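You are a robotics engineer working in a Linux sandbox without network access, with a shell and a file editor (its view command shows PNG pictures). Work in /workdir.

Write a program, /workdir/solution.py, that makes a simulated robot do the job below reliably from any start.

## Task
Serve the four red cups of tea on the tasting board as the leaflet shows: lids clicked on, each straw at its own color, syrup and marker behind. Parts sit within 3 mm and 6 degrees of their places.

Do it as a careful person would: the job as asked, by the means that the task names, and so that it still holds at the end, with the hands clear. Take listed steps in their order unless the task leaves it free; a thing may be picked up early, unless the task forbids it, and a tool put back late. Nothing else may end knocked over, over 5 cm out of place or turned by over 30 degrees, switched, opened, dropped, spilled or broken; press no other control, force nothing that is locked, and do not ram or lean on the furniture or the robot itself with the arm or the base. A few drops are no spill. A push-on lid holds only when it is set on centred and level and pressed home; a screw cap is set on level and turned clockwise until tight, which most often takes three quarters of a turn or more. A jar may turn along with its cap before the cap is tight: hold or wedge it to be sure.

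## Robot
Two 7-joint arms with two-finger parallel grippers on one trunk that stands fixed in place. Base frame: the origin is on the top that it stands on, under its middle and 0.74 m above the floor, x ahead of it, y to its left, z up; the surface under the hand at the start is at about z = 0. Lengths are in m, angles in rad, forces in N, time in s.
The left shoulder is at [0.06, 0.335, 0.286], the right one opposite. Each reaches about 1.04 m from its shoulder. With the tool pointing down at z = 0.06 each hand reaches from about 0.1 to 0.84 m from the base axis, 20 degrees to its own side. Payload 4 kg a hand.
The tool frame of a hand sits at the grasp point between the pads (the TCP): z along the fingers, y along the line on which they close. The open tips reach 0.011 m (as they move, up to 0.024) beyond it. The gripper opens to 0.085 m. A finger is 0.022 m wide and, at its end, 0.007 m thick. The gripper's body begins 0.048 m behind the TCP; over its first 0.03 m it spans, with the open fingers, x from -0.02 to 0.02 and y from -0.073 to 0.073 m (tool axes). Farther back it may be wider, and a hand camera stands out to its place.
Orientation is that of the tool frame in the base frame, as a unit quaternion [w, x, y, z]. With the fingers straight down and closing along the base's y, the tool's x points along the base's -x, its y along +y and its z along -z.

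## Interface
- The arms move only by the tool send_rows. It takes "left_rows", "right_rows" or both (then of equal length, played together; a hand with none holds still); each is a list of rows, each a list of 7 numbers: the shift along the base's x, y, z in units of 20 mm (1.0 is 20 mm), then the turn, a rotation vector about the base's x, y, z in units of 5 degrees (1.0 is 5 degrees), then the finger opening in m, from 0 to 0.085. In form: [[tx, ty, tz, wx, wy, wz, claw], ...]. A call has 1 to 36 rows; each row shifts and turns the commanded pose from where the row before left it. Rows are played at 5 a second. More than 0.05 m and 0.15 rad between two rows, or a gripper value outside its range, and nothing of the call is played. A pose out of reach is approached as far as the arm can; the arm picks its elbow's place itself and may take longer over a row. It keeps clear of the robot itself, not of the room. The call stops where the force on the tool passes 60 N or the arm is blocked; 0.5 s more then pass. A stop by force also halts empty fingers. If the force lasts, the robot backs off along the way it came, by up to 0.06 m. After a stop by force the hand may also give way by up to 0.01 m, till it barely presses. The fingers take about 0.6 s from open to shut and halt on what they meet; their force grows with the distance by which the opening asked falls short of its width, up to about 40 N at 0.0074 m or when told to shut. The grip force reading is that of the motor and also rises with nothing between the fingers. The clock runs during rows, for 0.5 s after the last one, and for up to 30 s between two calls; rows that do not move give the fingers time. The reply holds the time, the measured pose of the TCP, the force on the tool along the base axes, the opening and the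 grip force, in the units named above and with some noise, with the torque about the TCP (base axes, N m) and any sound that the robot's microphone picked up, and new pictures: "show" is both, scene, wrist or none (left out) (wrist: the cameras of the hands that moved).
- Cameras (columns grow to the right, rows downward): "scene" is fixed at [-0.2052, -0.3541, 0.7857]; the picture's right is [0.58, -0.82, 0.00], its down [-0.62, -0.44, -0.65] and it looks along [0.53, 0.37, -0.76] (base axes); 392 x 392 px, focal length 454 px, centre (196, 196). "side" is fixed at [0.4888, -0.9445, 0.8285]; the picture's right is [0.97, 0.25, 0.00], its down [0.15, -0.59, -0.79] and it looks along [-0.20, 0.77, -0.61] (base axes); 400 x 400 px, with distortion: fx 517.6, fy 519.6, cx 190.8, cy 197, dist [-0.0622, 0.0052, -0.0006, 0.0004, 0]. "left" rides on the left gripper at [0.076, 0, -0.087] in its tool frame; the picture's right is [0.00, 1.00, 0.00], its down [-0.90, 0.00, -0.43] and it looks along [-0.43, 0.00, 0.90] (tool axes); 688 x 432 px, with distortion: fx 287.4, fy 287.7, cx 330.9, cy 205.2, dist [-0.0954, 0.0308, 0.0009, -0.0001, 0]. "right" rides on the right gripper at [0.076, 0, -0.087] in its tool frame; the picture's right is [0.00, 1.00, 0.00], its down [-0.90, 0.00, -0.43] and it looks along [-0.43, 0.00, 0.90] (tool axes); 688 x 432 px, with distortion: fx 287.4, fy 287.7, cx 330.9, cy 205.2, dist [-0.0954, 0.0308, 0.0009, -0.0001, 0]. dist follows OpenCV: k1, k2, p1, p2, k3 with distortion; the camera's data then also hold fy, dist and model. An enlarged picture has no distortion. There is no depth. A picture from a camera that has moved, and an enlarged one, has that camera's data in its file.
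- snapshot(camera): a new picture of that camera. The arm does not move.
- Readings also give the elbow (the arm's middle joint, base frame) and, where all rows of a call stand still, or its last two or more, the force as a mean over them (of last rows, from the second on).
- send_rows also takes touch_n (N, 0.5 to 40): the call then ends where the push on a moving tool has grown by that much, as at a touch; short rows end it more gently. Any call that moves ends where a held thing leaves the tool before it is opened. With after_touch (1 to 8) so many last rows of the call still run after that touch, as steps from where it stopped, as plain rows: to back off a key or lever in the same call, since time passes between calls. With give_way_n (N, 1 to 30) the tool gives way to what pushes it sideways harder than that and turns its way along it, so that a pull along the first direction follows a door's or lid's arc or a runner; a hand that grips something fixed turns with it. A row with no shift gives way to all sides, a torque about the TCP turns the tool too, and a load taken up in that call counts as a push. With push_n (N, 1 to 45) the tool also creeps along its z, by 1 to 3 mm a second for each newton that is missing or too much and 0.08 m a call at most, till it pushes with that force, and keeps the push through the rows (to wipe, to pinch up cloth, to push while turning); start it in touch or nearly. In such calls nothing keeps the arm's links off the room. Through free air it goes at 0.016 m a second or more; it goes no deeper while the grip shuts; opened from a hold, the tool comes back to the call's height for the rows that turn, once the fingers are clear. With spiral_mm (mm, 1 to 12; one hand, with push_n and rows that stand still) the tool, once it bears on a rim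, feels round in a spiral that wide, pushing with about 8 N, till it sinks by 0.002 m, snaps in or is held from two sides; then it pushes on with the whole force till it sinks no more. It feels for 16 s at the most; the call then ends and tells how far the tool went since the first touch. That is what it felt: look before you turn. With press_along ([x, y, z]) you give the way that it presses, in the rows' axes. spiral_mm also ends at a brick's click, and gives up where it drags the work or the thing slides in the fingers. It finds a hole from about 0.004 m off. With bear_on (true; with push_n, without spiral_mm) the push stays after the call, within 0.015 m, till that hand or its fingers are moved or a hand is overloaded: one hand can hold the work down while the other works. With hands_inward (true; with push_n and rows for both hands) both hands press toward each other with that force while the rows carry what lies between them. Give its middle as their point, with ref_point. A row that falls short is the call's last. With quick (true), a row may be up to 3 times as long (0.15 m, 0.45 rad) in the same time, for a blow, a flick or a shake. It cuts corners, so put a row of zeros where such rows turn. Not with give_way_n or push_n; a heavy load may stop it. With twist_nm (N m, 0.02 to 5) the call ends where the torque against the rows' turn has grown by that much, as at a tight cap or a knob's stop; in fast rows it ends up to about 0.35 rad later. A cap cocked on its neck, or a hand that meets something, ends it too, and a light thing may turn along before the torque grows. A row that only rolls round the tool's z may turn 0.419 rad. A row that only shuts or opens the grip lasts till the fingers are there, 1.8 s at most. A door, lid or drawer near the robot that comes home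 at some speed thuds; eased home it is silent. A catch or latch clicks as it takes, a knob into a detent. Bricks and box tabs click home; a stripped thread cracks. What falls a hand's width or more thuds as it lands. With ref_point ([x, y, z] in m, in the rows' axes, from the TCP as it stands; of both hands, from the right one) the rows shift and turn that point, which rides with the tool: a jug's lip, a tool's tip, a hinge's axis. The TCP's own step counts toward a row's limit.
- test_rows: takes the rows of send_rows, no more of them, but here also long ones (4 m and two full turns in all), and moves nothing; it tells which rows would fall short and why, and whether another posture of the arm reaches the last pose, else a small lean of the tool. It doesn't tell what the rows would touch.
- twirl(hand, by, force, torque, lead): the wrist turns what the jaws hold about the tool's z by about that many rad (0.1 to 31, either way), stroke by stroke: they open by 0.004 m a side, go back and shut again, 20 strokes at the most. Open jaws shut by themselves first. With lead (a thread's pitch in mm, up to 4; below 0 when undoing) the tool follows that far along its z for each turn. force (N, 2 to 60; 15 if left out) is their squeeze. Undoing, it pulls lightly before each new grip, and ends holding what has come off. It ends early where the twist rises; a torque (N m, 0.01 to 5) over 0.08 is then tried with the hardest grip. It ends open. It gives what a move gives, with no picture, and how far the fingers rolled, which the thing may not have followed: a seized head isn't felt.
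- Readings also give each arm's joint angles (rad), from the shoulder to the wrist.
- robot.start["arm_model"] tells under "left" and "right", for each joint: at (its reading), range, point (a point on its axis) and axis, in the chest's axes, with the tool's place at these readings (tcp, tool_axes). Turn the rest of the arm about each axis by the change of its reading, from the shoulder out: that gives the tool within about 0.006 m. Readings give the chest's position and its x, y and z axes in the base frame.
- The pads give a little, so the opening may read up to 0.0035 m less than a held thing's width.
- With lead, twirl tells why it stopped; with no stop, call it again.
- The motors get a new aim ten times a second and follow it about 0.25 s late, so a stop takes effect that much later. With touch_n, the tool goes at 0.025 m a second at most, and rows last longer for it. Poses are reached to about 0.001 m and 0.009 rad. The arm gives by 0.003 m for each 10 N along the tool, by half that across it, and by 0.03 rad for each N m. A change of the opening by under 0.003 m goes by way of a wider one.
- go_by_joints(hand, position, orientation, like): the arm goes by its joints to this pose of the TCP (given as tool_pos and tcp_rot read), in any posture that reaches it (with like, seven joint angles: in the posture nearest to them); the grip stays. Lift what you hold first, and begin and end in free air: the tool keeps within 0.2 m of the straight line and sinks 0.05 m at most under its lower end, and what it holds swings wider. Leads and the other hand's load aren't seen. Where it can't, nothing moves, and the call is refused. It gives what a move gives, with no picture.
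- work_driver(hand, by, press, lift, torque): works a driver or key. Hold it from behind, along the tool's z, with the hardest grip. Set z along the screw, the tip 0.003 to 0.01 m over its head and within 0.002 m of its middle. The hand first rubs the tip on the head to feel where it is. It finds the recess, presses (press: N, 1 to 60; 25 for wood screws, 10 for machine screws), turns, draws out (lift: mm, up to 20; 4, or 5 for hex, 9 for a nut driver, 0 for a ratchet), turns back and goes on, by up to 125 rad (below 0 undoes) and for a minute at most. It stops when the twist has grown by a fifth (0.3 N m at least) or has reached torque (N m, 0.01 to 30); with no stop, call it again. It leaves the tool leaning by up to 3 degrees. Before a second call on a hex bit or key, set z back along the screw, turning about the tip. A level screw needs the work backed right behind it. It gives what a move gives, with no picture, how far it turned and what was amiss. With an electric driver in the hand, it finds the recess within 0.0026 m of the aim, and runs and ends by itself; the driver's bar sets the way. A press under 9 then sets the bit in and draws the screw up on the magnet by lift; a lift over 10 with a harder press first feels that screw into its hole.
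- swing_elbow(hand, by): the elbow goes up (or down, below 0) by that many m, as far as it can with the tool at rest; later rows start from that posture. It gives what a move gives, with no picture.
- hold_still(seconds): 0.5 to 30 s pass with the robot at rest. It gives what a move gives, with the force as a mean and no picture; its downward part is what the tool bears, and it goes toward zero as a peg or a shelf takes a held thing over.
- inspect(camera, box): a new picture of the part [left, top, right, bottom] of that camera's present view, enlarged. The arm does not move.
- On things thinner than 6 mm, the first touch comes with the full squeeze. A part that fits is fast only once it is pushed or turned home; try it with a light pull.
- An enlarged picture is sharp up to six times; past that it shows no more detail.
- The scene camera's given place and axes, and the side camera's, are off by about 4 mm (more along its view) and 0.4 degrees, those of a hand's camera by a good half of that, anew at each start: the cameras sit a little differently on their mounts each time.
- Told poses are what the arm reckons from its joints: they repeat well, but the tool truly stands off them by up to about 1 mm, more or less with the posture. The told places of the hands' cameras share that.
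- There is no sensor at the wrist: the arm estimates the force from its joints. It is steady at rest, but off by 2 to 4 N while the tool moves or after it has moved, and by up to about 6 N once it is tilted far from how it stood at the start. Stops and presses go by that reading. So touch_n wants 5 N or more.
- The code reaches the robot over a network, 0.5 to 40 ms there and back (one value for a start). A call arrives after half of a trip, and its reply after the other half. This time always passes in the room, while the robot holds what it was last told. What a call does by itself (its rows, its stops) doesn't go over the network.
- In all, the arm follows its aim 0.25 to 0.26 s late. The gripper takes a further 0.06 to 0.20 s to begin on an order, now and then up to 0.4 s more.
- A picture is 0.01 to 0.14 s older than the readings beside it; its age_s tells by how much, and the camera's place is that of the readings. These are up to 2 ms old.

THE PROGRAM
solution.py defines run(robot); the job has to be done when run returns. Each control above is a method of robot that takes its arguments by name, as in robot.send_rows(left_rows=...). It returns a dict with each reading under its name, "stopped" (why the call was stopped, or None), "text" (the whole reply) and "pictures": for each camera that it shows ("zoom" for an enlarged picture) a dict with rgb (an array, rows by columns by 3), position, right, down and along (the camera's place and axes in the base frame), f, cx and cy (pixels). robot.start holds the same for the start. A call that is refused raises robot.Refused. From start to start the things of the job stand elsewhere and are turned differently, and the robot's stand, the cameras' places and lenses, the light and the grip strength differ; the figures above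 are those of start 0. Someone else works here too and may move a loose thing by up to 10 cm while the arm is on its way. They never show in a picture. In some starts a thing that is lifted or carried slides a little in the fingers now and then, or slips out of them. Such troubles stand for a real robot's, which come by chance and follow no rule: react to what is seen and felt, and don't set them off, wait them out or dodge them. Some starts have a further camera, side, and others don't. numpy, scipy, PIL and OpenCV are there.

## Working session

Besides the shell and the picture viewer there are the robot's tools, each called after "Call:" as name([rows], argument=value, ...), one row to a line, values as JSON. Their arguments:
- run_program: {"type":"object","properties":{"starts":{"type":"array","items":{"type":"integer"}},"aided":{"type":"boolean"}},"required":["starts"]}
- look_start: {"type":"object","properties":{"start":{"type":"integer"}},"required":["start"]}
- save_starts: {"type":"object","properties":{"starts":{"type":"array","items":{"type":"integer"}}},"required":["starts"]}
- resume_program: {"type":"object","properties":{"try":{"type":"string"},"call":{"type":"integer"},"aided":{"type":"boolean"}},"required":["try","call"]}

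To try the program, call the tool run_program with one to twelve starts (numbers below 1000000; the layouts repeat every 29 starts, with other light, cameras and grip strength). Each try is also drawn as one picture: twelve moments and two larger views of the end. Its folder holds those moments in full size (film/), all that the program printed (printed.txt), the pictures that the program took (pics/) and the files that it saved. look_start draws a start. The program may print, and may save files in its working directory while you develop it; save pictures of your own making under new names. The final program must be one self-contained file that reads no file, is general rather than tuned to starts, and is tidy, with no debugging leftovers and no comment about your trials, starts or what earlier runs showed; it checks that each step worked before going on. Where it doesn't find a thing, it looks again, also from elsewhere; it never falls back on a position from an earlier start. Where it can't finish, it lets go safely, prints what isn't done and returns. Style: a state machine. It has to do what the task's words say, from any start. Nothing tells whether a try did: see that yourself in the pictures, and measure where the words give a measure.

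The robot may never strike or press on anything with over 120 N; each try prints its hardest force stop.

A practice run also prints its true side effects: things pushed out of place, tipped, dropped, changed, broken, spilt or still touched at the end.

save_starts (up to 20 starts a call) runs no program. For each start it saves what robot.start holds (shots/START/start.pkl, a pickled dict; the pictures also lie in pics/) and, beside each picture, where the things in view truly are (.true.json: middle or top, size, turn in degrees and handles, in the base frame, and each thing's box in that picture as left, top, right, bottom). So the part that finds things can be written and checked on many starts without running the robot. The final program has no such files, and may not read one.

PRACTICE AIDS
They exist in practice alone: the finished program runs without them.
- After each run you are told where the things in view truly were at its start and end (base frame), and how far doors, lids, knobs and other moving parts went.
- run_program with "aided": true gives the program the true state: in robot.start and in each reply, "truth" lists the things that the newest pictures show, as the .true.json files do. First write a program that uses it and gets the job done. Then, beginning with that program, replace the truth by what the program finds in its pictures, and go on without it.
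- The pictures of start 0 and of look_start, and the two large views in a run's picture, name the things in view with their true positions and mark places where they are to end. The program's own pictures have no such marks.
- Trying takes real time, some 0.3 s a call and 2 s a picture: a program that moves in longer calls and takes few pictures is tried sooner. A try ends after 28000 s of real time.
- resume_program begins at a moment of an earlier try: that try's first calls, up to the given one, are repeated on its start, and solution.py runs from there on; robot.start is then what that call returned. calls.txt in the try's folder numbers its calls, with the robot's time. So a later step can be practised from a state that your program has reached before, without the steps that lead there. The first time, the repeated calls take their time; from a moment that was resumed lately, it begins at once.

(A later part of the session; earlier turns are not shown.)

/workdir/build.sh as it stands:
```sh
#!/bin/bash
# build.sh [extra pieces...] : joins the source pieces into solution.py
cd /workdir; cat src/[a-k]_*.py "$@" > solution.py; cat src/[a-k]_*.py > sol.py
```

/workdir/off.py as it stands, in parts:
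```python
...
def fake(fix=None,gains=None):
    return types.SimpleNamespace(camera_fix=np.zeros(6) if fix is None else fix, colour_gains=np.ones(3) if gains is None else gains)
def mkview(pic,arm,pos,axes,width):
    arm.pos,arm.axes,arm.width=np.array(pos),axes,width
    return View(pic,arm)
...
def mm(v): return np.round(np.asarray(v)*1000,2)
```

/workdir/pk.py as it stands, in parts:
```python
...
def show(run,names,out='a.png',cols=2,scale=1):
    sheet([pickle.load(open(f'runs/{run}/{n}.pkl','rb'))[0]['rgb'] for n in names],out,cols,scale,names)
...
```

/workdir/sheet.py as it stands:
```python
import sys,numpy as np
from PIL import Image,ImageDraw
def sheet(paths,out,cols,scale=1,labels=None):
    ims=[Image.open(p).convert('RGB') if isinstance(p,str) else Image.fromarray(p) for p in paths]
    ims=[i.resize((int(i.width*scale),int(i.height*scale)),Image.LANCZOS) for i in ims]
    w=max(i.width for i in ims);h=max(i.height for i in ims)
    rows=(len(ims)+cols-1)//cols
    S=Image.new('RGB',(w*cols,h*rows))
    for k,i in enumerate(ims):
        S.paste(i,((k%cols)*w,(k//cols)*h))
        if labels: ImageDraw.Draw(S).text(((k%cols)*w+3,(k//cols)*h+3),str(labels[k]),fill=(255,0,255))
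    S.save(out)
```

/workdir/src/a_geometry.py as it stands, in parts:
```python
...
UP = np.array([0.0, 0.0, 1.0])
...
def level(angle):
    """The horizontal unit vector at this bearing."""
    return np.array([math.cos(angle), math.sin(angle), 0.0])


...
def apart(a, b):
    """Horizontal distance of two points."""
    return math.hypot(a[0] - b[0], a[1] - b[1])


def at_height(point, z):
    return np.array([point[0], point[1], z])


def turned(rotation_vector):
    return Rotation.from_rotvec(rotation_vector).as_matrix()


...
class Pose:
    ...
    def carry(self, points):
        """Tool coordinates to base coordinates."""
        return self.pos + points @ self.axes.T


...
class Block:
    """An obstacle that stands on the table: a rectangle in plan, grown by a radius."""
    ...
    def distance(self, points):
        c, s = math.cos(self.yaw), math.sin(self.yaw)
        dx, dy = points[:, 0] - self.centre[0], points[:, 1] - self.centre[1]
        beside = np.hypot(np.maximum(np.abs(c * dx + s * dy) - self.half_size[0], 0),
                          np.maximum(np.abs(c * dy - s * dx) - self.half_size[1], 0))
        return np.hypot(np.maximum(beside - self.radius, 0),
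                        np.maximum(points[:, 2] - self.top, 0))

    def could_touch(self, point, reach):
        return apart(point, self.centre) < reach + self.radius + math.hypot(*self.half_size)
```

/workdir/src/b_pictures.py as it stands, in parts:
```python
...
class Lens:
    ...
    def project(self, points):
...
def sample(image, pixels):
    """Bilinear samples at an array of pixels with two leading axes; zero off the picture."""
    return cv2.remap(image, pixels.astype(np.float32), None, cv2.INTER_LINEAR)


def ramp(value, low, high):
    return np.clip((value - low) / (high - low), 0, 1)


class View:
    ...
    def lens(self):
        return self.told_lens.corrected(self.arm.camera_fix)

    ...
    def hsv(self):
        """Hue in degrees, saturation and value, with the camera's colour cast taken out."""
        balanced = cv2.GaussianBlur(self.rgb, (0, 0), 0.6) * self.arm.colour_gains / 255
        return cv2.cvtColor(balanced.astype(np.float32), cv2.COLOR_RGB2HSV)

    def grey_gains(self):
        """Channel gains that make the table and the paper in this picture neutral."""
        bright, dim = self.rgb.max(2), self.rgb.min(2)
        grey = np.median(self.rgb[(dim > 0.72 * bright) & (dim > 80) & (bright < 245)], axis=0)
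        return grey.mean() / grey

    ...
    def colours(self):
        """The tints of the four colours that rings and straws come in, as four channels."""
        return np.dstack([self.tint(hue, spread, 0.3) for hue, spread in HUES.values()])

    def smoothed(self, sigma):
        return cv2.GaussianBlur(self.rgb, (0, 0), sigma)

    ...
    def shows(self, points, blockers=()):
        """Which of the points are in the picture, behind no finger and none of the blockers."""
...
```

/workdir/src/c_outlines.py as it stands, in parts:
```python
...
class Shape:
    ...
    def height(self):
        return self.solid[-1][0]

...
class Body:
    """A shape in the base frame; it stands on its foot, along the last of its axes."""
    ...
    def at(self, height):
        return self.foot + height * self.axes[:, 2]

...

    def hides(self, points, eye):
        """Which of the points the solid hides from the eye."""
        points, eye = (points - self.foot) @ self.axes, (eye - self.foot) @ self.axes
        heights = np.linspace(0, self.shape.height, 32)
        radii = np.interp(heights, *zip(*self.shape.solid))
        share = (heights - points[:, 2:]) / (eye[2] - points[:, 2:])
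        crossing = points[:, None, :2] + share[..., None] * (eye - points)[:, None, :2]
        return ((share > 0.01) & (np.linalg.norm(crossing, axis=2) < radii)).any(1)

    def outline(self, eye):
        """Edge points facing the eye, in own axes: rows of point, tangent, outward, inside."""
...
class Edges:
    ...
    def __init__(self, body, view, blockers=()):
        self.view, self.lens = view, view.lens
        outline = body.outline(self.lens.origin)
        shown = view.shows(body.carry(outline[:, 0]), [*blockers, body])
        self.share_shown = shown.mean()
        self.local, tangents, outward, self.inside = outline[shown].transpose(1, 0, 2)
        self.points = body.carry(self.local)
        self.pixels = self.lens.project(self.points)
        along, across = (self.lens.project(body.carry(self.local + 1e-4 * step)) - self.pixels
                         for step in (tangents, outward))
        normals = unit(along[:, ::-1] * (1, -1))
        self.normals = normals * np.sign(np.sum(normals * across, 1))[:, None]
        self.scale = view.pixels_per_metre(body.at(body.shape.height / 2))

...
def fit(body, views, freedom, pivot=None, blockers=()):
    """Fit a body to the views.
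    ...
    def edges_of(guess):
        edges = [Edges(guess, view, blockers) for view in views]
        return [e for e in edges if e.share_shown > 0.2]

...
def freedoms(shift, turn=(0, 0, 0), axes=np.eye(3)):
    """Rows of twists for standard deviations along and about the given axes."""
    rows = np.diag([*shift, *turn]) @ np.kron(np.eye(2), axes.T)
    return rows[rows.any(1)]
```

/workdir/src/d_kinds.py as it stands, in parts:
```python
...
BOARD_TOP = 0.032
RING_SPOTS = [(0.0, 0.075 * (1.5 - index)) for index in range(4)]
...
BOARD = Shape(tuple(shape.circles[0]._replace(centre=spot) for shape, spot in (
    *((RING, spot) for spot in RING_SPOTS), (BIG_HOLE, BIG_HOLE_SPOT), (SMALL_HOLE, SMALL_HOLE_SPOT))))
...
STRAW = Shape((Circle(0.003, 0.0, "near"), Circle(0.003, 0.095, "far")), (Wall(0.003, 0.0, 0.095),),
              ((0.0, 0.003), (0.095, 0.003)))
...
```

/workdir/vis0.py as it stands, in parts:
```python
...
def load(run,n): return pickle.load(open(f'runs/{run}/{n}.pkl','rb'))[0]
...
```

View /workdir/a.png

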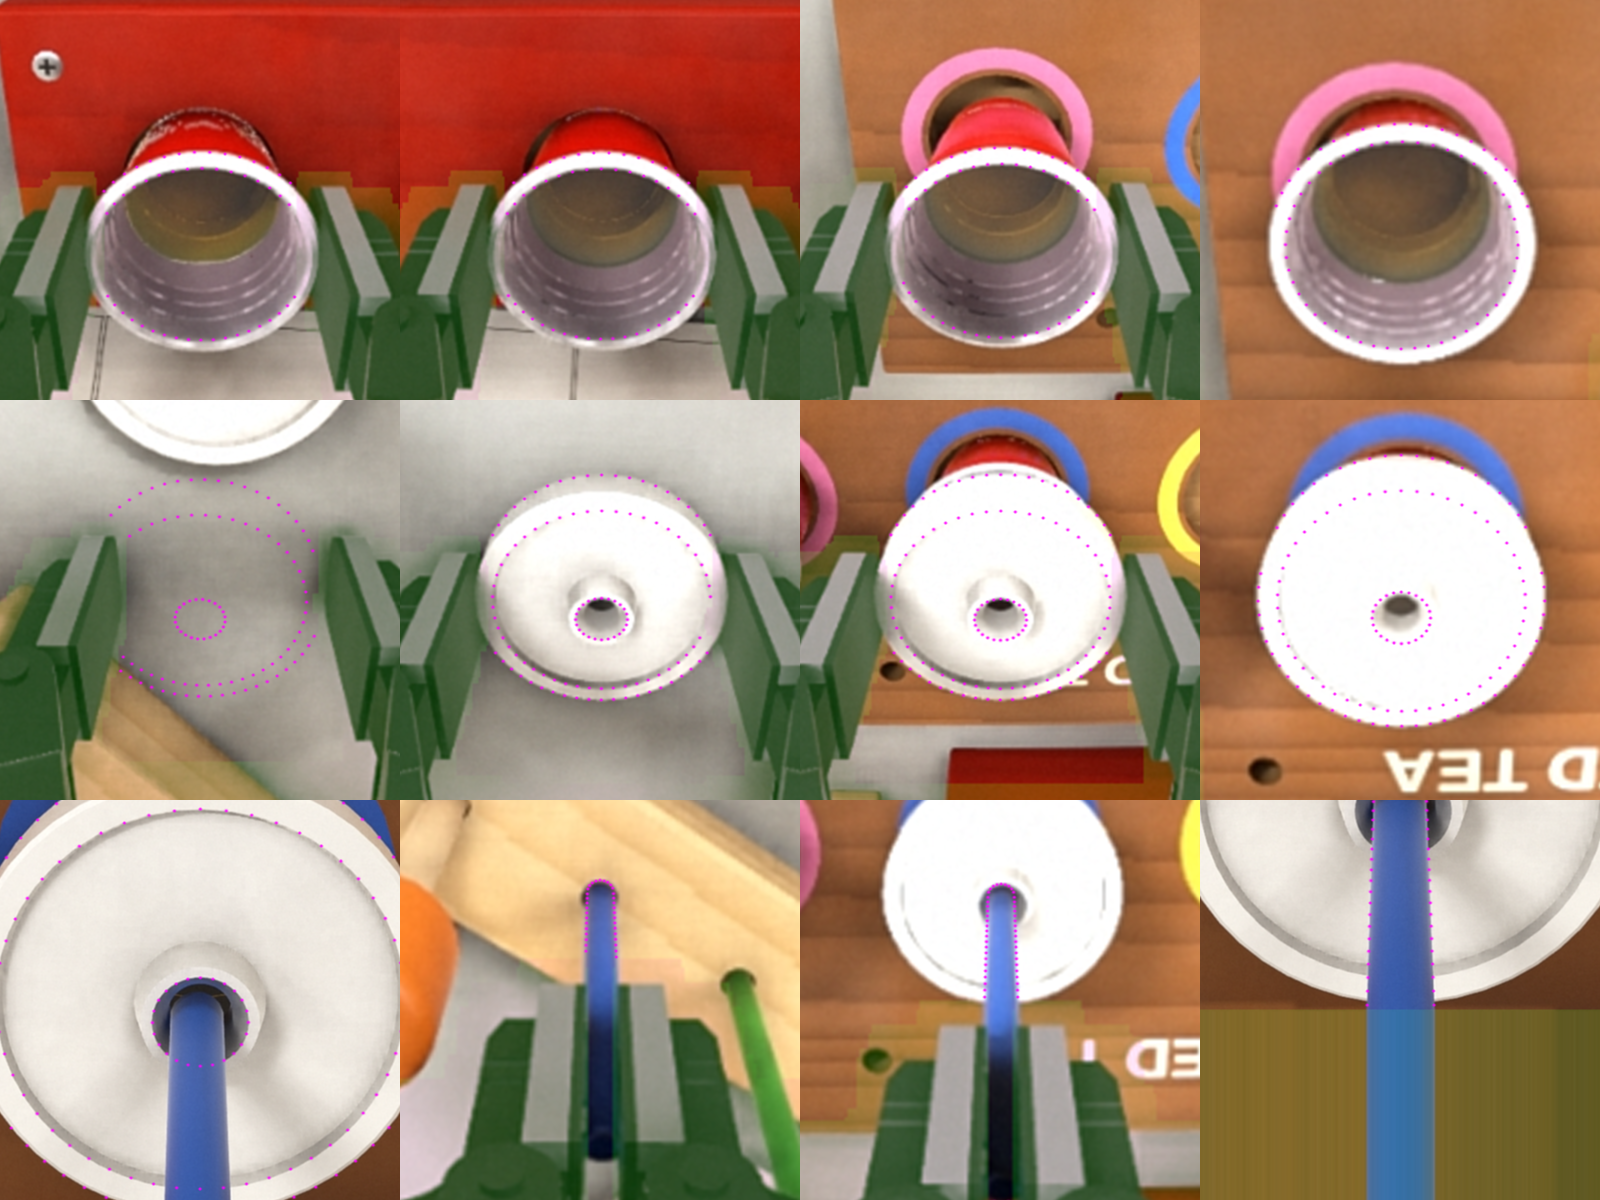

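```bash
cd /workdir && python3 - <<'EOF'
import pickle
for n,k in [('cupg0','cup'),('cuph0','cup'),('cuph1','cup'),('cupe0','cup'),('lidg0','lid'),('lidh1','lid'),('strg1','straw'),('strh1','straw'),('strh0','straw')]:
    d=pickle.load(open(f'runs/009_start0/{n}.pkl','rb'))
    p=d[2]['left_tool_pos']
    ts=sorted([t for t in d[1] if k in t['name']],key=lambda t:(t['centre'][0]-p[0])**2+(t['centre'][1]-p[1])**2)
    t=ts[0]; print(n,p,d[2]['clock'],{a:t[a] for a in t if a not in('box','boxes','name')})
EOF
grep -n "" runs/009_start0/calls.txt | sed -n 28,45p; cat runs/009_start0/printed.txt | tail -20 | cut -c1-250
```

```text
cupg0 [0.3856, -0.0075, 0.0783] 6.5 {'centre': [0.385, -0.007, 0.049], 'size': [0.049, 0.048, 0.047], 'yaw': -90.0, 'tilt': 0, 'foot_top_z': [0.025, 0.072]}
cuph0 [0.1991, -0.1071, 0.0919] 12.7 {'centre': [0.199, -0.107, 0.062], 'size': [0.049, 0.048, 0.047], 'yaw': -90.0, 'tilt': 0, 'foot_top_z': [0.039, 0.086]}
cuph1 [0.1977, -0.0326, 0.0921] 29.0 {'centre': [0.198, -0.032, 0.062], 'size': [0.049, 0.048, 0.047], 'yaw': -90.0, 'tilt': 1, 'foot_top_z': [0.038, 0.086]}
cupe0 [0.1988, -0.1076, 0.1221] 16.9 {'centre': [0.199, -0.106, 0.043], 'size': [0.049, 0.048, 0.047], 'yaw': -90.0, 'tilt': 0, 'foot_top_z': [0.019, 0.066]}
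lidg0 [0.3363, -0.2445, 0.0233] 41.1 {'centre': [0.302, -0.289, 0.007], 'size': [0.054, 0.053, 0.013], 'yaw': -84.0, 'tilt': 0, 'foot_top_z': [0.0, 0.013]}
lidh1 [0.1979, -0.0327, 0.0999] 69.7 {'centre': [0.198, -0.032, 0.084], 'size': [0.054, 0.053, 0.013], 'yaw': -91.0, 'tilt': 0, 'foot_top_z': [0.077, 0.091]}
strg1 [0.3951, -0.216, 0.1013] 114.0 {'centre': [0.395, -0.216, 0.055], 'size': [0.006, 0.006, 0.095], 'yaw': -90.0, 'tilt': 0, 'foot_top_z': [0.007, 0.102]}
strh1 [0.2002, -0.0327, 0.1645] 124.0 {'centre': [0.2, -0.033, 0.118], 'size': [0.006, 0.006, 0.095], 'yaw': -125.0, 'tilt': 0, 'foot_top_z': [0.07, 0.165]}
strh0 [0.199, -0.1077, 0.165] 98.6 {'centre': [0.199, -0.107, 0.118], 'size': [0.006, 0.006, 0.095], 'yaw': -125.0, 'tilt': 0, 'foot_top_z': [0.07, 0.166]}
28:28 33.1 s snapshot
29:29 34.1 s send_rows
30:30 36.2 s send_rows
31:31 37.5 s send_rows
32:32 39.6 s send_rows
33:33 41.1 s send_rows
34:34 41.1 s snapshot
35:35 42.8 s send_rows
36:36 45.0 s send_rows
37:37 46.3 s send_rows
38:38 46.3 s snapshot
39:39 47.5 s send_rows
40:40 48.7 s send_rows
41:41 48.7 s snapshot
42:42 49.8 s send_rows
43:43 51.0 s send_rows
44:44 52.1 s send_rows
45:45 53.2 s send_rows
```

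```bash
cd /workdir && python3 - <<'EOF'
s=open('src/c_outlines.py').read()
s=s.replace("""        return ((share > 0.01) & (np.linalg.norm(crossing, axis=2) < radii)).any(1)""",
"""        return ((heights > points[:, 2:] + 0.003) & (np.linalg.norm(crossing, axis=2) < radii)).any(1)""")
s=s.replace("return [e for e in edges if e.share_shown > 0.2]","return [e for e in edges if e.share_shown > 0.2]")
s=s.replace("""        self.local, tangents, outward, self.inside = outline[shown].transpose(1, 0, 2)
""","""        self.local, tangents, outward, self.inside = outline[shown].transpose(1, 0, 2)
""")
open('src/c_outlines.py','w').write(s)
a=open('src/a_geometry.py').read()
a=a.replace("""    def could_touch(self""","""    def hides(self, points, eye):
        \"\"\"Points inside the block, as in one of its holes, don't show.\"\"\"
        return (self.distance(points) == 0) & (points[:, 2] < self.top - 0.002)

    def could_touch(self""")
open('src/a_geometry.py','w').write(a)
EOF
cat > src/e_search.py <<'EOF'
# ---------------------------------------------------------------------------------------------
# Searching the table: pictures are redrawn as seen from straight above
# ---------------------------------------------------------------------------------------------

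CELL = 0.002
PLAN = np.stack(np.meshgrid(np.arange(-0.14, 0.62, CELL), np.arange(-0.8, 0.62, CELL), [0.0],
                            indexing="ij"), -1)[:, :, 0].astype(np.float32)
CUP_IN_RACK, STICK_IN_HOLDER = 0.025, 0.007


def from_above(view, image, z):
    """A picture, or a map of it, as it would lie on the level plane at this height."""
    return sample(image, view.lens.project(PLAN + z * UP))


def circle_kernel(radius):
    ticks = np.arange(-math.ceil(radius / CELL) - 1, math.ceil(radius / CELL) + 2) * CELL
    x, y = np.meshgrid(ticks, ticks)
    weights = np.maximum(1 - np.abs(np.hypot(x, y) - radius) / CELL, 0)
    return weights / weights.sum(), np.arctan2(y, x)


def circle_mean(plan, radius):
    return cv2.filter2D(plan, -1, circle_kernel(radius)[0])


def circle_edge(plan, radius):
    """How much of the circle round each cell runs along an edge."""
    dx, dy = cv2.Sobel(plan, -1, 1, 0) / 4, cv2.Sobel(plan, -1, 0, 1) / 4
    power = dx * dx + dy * dy + 12 ** 2
    weights, angle = circle_kernel(radius)
    return (cv2.filter2D((dx * dx - dy * dy) / power, -1, weights * np.cos(2 * angle))
            + cv2.filter2D(2 * dx * dy / power, -1, weights * np.sin(2 * angle)))


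def ring_likeness(view):
    tint = from_above(view, view.colours.max(2), BOARD_TOP)
    return circle_mean(tint, 0.024) - circle_mean(tint, 0.033)


def cup_likeness(view):
    z = CUP_IN_RACK + 0.046
    white = from_above(view, view.smoothed(0.5).min(2), z)
    red = from_above(view, view.tint(2, 10, 0.6), z)
    return ((circle_edge(white, 0.0255) + circle_edge(white, 0.0205)) / 2
            * ramp(circle_mean(red, 0.03), 0.0, 0.15))


def lid_likeness(view):
    grey = view.smoothed(0.5).mean(2)
    top, boss = from_above(view, grey, 0.007), from_above(view, grey, 0.0105)
    hole = 1 - circle_mean(boss, 0.001) / (circle_mean(boss, 0.013) + 1)
    plain = 1 - ramp(circle_mean(from_above(view, view.hsv[..., 1], 0.007), 0.015), 0.15, 0.3)
    return (circle_edge(top, 0.027) + np.clip(ndimage.maximum_filter(hole, 3), 0, 0.4)) * plain


def straw_likeness(view):
    """One channel for each colour."""
    column = np.stack([from_above(view, view.colours, z) for z in np.linspace(0.036, 0.098, 5)])
    column = 0.5 * (column.mean(0) + column.min(0))
    return column - circle_mean(column, 0.008)


def marker_likeness(view):
    orange = view.tint(22, 10, 0.75)
    top, neck = (from_above(view, orange, STICK_IN_HOLDER + h) for h in (0.099, 0.081))
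    return (np.minimum(circle_mean(top, 0.007), circle_mean(neck, 0.007))
            - circle_mean(top, 0.017))


def bottle_likeness(view):
    dark = 1 - ramp(view.hsv[..., 2], 0.3, 0.5)
    cap, shoulder = from_above(view, dark, 0.075), from_above(view, view.tint(25, 14, 0.6), 0.053)
    return ((circle_mean(cap, 0.005) - circle_mean(cap, 0.016))
            * ramp(circle_mean(shoulder, 0.012), 0.0, 0.3))


def combined(likeness, views, z):
    """The mean of a likeness over the views that show each cell at this height."""
    total = weights = 0
    for view in views:
        shown = cv2.blur(from_above(view, view.clear, z), (17, 17))
        distance2 = np.sum((PLAN + z * UP - view.lens.origin) ** 2, 2)
        weight = (ramp(shown, 0.7, 1.0) * 0.1 / distance2)[..., None]
        total, weights = total + weight * np.atleast_3d(likeness(view)), weights + weight
    return (total / np.maximum(weights, 0.1)).astype(np.float32)


def peaks(scores, count, least):
    """The best places on a map, at least 2 cm apart."""
    tops = np.argwhere((scores == ndimage.maximum_filter(scores, 21)) & (scores > least))
    return [PLAN[i, j].astype(float) for i, j in sorted(tops, key=lambda t: -scores[tuple(t)])[:count]]

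EOF
./build.sh; cat > t2.py <<'EOF'
from off import *
import time,sys
ims=[]
for st in (0,5,12):
    d,t=pickle.load(open(f'runs/010_start{st}/survey.pkl','rb'))
    arms={'left':fake(),'right':fake()}
    views=[mkview(x[1],arms[x[0]],x[3],x[4],0.085) for x in d]
    for k in (0,4): views[k].arm.colour_gains=views[k].grey_gains(); print(views[k].arm.colour_gains.round(2))
    for name,fn,z,n in [('board',ring_likeness,.032,4),('cup',cup_likeness,.07,4),('lid',lid_likeness,.007,4),('straw',straw_likeness,.07,1),('marker',marker_likeness,.1,1),('bottle',bottle_likeness,.07,1)]:
        t0=time.time(); m=combined(fn,views,z)
        tr=np.array([x['centre'][:2] for x in t if name in x['name']])
        for c in range(m.shape[2]):
            ps=peaks(m[...,c],n+2,0.02)
            print(st,name,round(time.time()-t0,1),[(round(float(m[round((p[0]+.14)/CELL),round((p[1]+.8)/CELL),c]),2),int(np.linalg.norm(tr-p[:2],axis=1).min()*1000) if len(tr) else mm(p)) for p in ps])
EOF
python3 t2.py
```

```text
[0.97 0.99 1.05]
[0.93 0.99 1.09]
0 board 1.6 [(0.81, 114), (0.81, 46), (0.65, 44), (0.51, 501), (0.45, 503), (0.45, 570)]
0 cup 1.7 [(0.88, 1), (0.86, 0), (0.86, 1), (0.85, 1), (0.21, 412), (0.19, 45)]
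0 lid 1.1 [(1.26, 2), (1.2, 0), (1.18, 1), (1.09, 1), (0.79, 366), (0.58, 259)]
0 straw 0.9 [(0.42, 3), (0.31, 4), (0.22, 258)]
0 straw 0.9 [(0.48, 1), (0.27, 282), (0.17, 291)]
0 straw 0.9 [(0.59, 668), (0.58, 648), (0.58, 597)]
0 straw 0.9 [(0.4, 1), (0.2, 175), (0.17, 171)]
0 marker 0.5 [(0.77, 2), (0.26, 211), (0.25, 234)]
0 bottle 0.5 [(0.94, 5), (0.87, 236), (0.83, 225)]
[0.96 0.98 1.07]
[0.94 0.99 1.08]
5 board 1.2 [(0.7, 114), (0.67, 46), (0.6, 114), (0.46, 43), (0.44, 447), (0.43, 470)]
5 cup 1.2 [(0.85, 1), (0.81, 0), (0.81, 5), (0.77, 3), (0.18, 45), (0.13, 49)]
5 lid 1.1 [(1.19, 1), (1.15, 2), (1.12, 1), (1.03, 3), (0.67, 259), (0.64, 315)]
5 straw 1.1 [(0.38, 1), (0.36, 529), (0.24, 5)]
5 straw 1.1 [(0.43, 1), (0.36, 258), (0.25, 308)]
5 straw 1.1 [(0.47, 1), (0.33, 156), (0.32, 690)]
5 straw 1.1 [(0.3, 135), (0.27, 1), (0.25, 149)]
5 marker 0.7 [(0.85, 5), (0.26, 192), (0.22, 279)]
5 bottle 0.7 [(0.85, 295), (0.83, 354), (0.57, 309)]
[0.91 0.99 1.11]
[0.87 1.   1.17]
12 board 1.3 [(0.73, 116), (0.73, 47), (0.64, 46), (0.55, 115), (0.43, 486), (0.37, 496)]
12 cup 1.2 [(0.84, 1), (0.84, 1), (0.79, 2), (0.71, 1), (0.32, 275), (0.17, 403)]
12 lid 1.1 [(1.21, 1), (1.17, 5), (1.15, 3), (1.12, 3), (0.77, 377), (0.68, 380)]
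12 straw 1.0 [(0.43, 2), (0.37, 338), (0.35, 229)]
12 straw 1.0 [(0.49, 2), (0.2, 335), (0.13, 322)]
12 straw 1.0 [(0.62, 662), (0.59, 597), (0.56, 2)]
12 straw 1.1 [(0.32, 2), (0.14, 213), (0.14, 201)]
12 marker 0.7 [(0.75, 2), (0.3, 232), (0.26, 169)]
12 bottle 0.7 [(0.8, 1), (0.7, 365), (0.69, 372)]
```

```bash
cd /workdir && cat > t3.py <<'EOF'
from off import *
for st in (0,5,12):
    d,t=pickle.load(open(f'runs/010_start{st}/survey.pkl','rb'))
    arms={'left':fake(),'right':fake()}
    views=[mkview(x[1],arms[x[0]],x[3],x[4],0.085) for x in d]
    for k in (0,4): views[k].arm.colour_gains=views[k].grey_gains()
    B=[x for x in t if 'board' in x['name']][0]; yaw=np.radians(B['yaw']+90)
    b=Body(BOARD,at_height(B['centre']-0.025*level(yaw),0.032),turned(yaw*UP))
    S=sorted([x['centre'] for x in t if 'straw' in x['name']],key=lambda c:-c[1])
    for v in views[:2]+views[3:6]+views[7:]:
        f=fit(b,[v],freedoms((.002,.002,.001),(0,0,.01))); out=[]
        for s in RING_SPOTS:
            P=f.body.carry(np.array([np.r_[s,0]+0.024*level(a) for a in np.arange(20)*0.314])); ok=v.shows(P)
            out.append(np.round(np.median(sample(v.hsv,v.lens.project(P)[None])[0][ok],0)*[1,100,100]).astype(int).tolist() if ok.sum()>5 else None)
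        for c in S:
            g=fit(Body(STRAW,at_height(c,0.007)),[v],freedoms((.002,.002,0)),blockers=[Block(np.array(c),0.028,0.02)])
            P=np.array([g.body.at(h) for h in np.linspace(.03,.09,10)]); ok=v.shows(P)
            out.append(np.round(np.median(sample(v.hsv,v.lens.project(P)[None])[0][ok],0)*[1,100,100]).astype(int).tolist() if ok.sum()>5 and g.support>0.4 else None)
        print(st,round(f.support,2),*out)
EOF
python3 t3.py 2>&1 | tr -d ,
```

```text
0 0.95 [105 42 77] [55 51 95] [227 49 87] [324 30 93] [42 76 70] [348 47 69] [87 60 42] [231 42 42]
0 0.95 [113 48 88] [63 54 99] [222 62 103] [303 27 97] [45 84 86] [339 50 86] [106 58 55] [223 67 63]
0 0.95 [111 43 91] [63 47 99] [221 52 102] [292 22 100] None None None None
0 0.94 [103 45 72] [55 54 93] [227 50 85] [323 31 92] [45 62 85] [348 37 82] [76 52 53] [239 31 50]
0 0.94 [112 52 73] [56 62 92] [222 64 91] [318 34 91] [45 82 71] [339 50 68] None None
0 0.94 [110 49 78] [59 57 93] [224 58 91] [325 38 93] None None None None
5 0.91 [98 49 53] [46 64 91] [231 46 82] [331 36 94] None None None None
5 0.92 [110 52 60] [51 73 96] [224 62 96] [321 36 96] [43 79 76] [340 48 72] [107 53 48] [225 56 52]
5 0.92 [109 47 59] [48 68 95] [225 55 93] [321 35 96] None None None None
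5 0.91 [101 51 44] [46 69 78] [228 51 69] [334 39 83] [40 78 55] [349 49 51] [84 62 31] [229 44 31]
5 0.92 None None [223 65 72] [330 42 80] [44 85 61] [343 51 55] [98 65 31] [225 62 35]
5 0.91 [104 49 47] [47 69 79] [226 57 71] [331 40 81] [45 87 48] None [73 52 40] [234 38 38]
12 0.91 [102 43 60] [49 59 84] [229 45 76] [324 29 84] [41 72 61] [141 48 54] [78 48 37] [230 31 33]
12 0.88 None None None None [44 85 65] [343 51 63] [100 61 36] [225 62 40]
12 0.9 [106 44 58] [51 59 81] [227 48 77] [320 28 81] None None None None
12 0.93 [105 47 61] [51 62 86] [226 55 77] [326 35 87] [46 57 85] None [73 54 48] [249 26 41]
12 0.92 None None None None [48 84 82] [339 49 75] [102 63 45] [224 64 45]
12 0.93 [109 49 63] [53 64 87] [225 59 82] [321 33 87] None None None [227 57 35]
```

```bash
cd /workdir && cat > lay.py <<'EOF'
import json,glob,numpy as np,pickle
def layout(s):
    seen={}
    for f in glob.glob(f'shots/{s}/pics/*.true.json'):
        d=json.load(open(f)); d=d if isinstance(d,list) else d.get('things',d)
        for t in d: seen[(t['name'],tuple(t['centre']))]=t
    return list(seen.values())
if __name__=='__main__':
  for s in range(29):
    L=layout(s); g=lambda k:[t for t in L if k in t['name']]
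    cups=np.array([t['centre'] for t in g('cup') if 'lid' not in t['name']]); rx=cups[:,0].mean(); y0=cups[:,1].min()
    m=g('marker'); lf=g('leaflet')
    r=lambda t:(round((t['centre'][0]-rx)*1000),round((t['centre'][1]-y0)*1000))
    print(s,round(rx*1000),round(y0*1000),len(cups),'lf',[(r(t),t['yaw']) for t in lf],'bot',[r(t) for t in g('bottle')],'lids',[r(t) for t in g('lid')])
EOF
python3 lay.py | tr -d ','
```

```text
0 385 -7 4 lf [((173 59) -95.0)] bot [(-146 -285)] lids [(-247 -195) (-328 202) (-49 -237) (-168 251)]
1 385 -7 4 lf [((165 43) -97.0)] bot [(-191 -295)] lids [(-200 -207) (-268 239) (-118 -238) (-124 232)]
2 435 -57 4 lf [((183 40) -89.0)] bot [(-232 -277)] lids [(-190 -207) (-333 133) (-89 -249) (-161 254)]
3 435 -57 4 lf [((180 51) -92.0)] bot [(-127 -297)] lids [(-276 -120) (-258 147) (-118 -226) (-114 253)]
4 385 -7 4 lf [((166 98) -97.0)] bot [(-27 -179)] lids [(-242 -229) (-277 103) (-104 -241) (-202 255)]
5 385 -307 4 lf [] bot [(-303 -318)] lids [(-317 -160) (-318 217) (-172 -212) (-131 256)]
6 335 -107 4 lf [((177 29) -88.0)] bot [(147 -303)] lids [(-339 -107) (-213 246) (-66 -224) (-135 222)]
7 385 -8 4 lf [((168 95) -85.0)] bot [(-65 -333)] lids [(-215 -222) (-203 234) (-92 -218) (-126 217)]
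8 385 -9 4 lf [((194 14) -90.0)] bot [(55 -125)] lids [(-303 -114) (-319 136) (-98 -215) (-135 259)]
9 434 -8 4 lf [((147 -18) -88.0)] bot [(-362 -131)] lids [(-240 -216) (-294 138) (-60 -212) (-228 266)]
10 385 -57 4 lf [((173 0) -92.0)] bot [(-48 -84)] lids [(-197 -209) (-202 248) (-108 -242) (-117 223)]
11 435 -107 4 lf [((158 -27) -90.0)] bot [(-57 -278)] lids [(-249 -222) (-339 217) (-164 -223) (-189 270)]
12 335 -7 4 lf [((194 12) -90.0)] bot [(51 -65)] lids [(-262 -228) (-322 131) (-64 -202) (-104 234)]
13 435 -7 4 lf [((175 43) -90.0)] bot [(-316 -105)] lids [(-267 -179) (-306 230) (-93 -228) (-155 263)]
14 335 -8 4 lf [((150 54) -88.0)] bot [(66 -235)] lids [(-176 -255) (-181 249) (-86 -213) (-84 274)]
15 435 -57 4 lf [((166 -41) -88.0)] bot [(-314 -75)] lids [(-273 -187) (-267 259) (-142 -230) (-125 263)]
16 385 -7 4 lf [((162 -7) -93.0)] bot [(52 -312)] lids [(-297 -133) (-290 131) (-125 -255) (-97 235)]
17 435 -57 4 lf [((185 -12) -89.0)] bot [(20 -63)] lids [(-211 -200) (-184 260) (-102 -195) (-87 249)]
18 385 -8 4 lf [((166 45) -94.0)] bot [(-222 -272)] lids [(-265 -158) (-234 202) (-56 -225) (-86 244)]
19 385 -7 4 lf [((194 12) -90.0)] bot [(63 -228)] lids [(-226 -212) (-202 233) (-95 -228) (-117 217)]
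20 385 -8 4 lf [((174 -40) -90.0)] bot [(-122 -285)] lids [(-282 -175) (-269 245) (-89 -200) (-106 258)]
21 435 -58 4 lf [((163 29) -92.0)] bot [(-256 -184)] lids [(-183 -187) (-277 265) (-92 -193) (-127 251)]
22 435 -357 4 lf [((177 -28) -92.0)] bot [(-359 -273)] lids [(-241 -227) (-201 244) (-140 -253) (-85 242)]
23 435 -58 4 lf [((145 87) -91.0)] bot [(-254 -107)] lids [(-258 -224) (-275 186) (-144 -251) (-182 266)]
24 435 -57 4 lf [((181 81) -90.0)] bot [(-337 10)] lids [(-282 -225) (-246 248) (-161 -217) (-80 213)]
25 435 -57 4 lf [((163 -52) -91.0)] bot [(-11 -349)] lids [(-262 -121) (-241 262) (-213 -247) (-138 267)]
26 434 -57 4 lf [((194 10) -91.0)] bot [(-273 -193)] lids [(-192 -231) (-202 269) (-91 -238) (-82 260)]
27 385 -7 4 lf [((164 44) -95.0)] bot [(-264 -75)] lids [(-268 -186) (-286 191) (-86 -222) (-110 244)]
28 385 -7 4 lf [((167 -84) -89.0)] bot [(-57 -334)] lids [(-314 -130) (-187 246) (-98 -251) (-105 257)]
```

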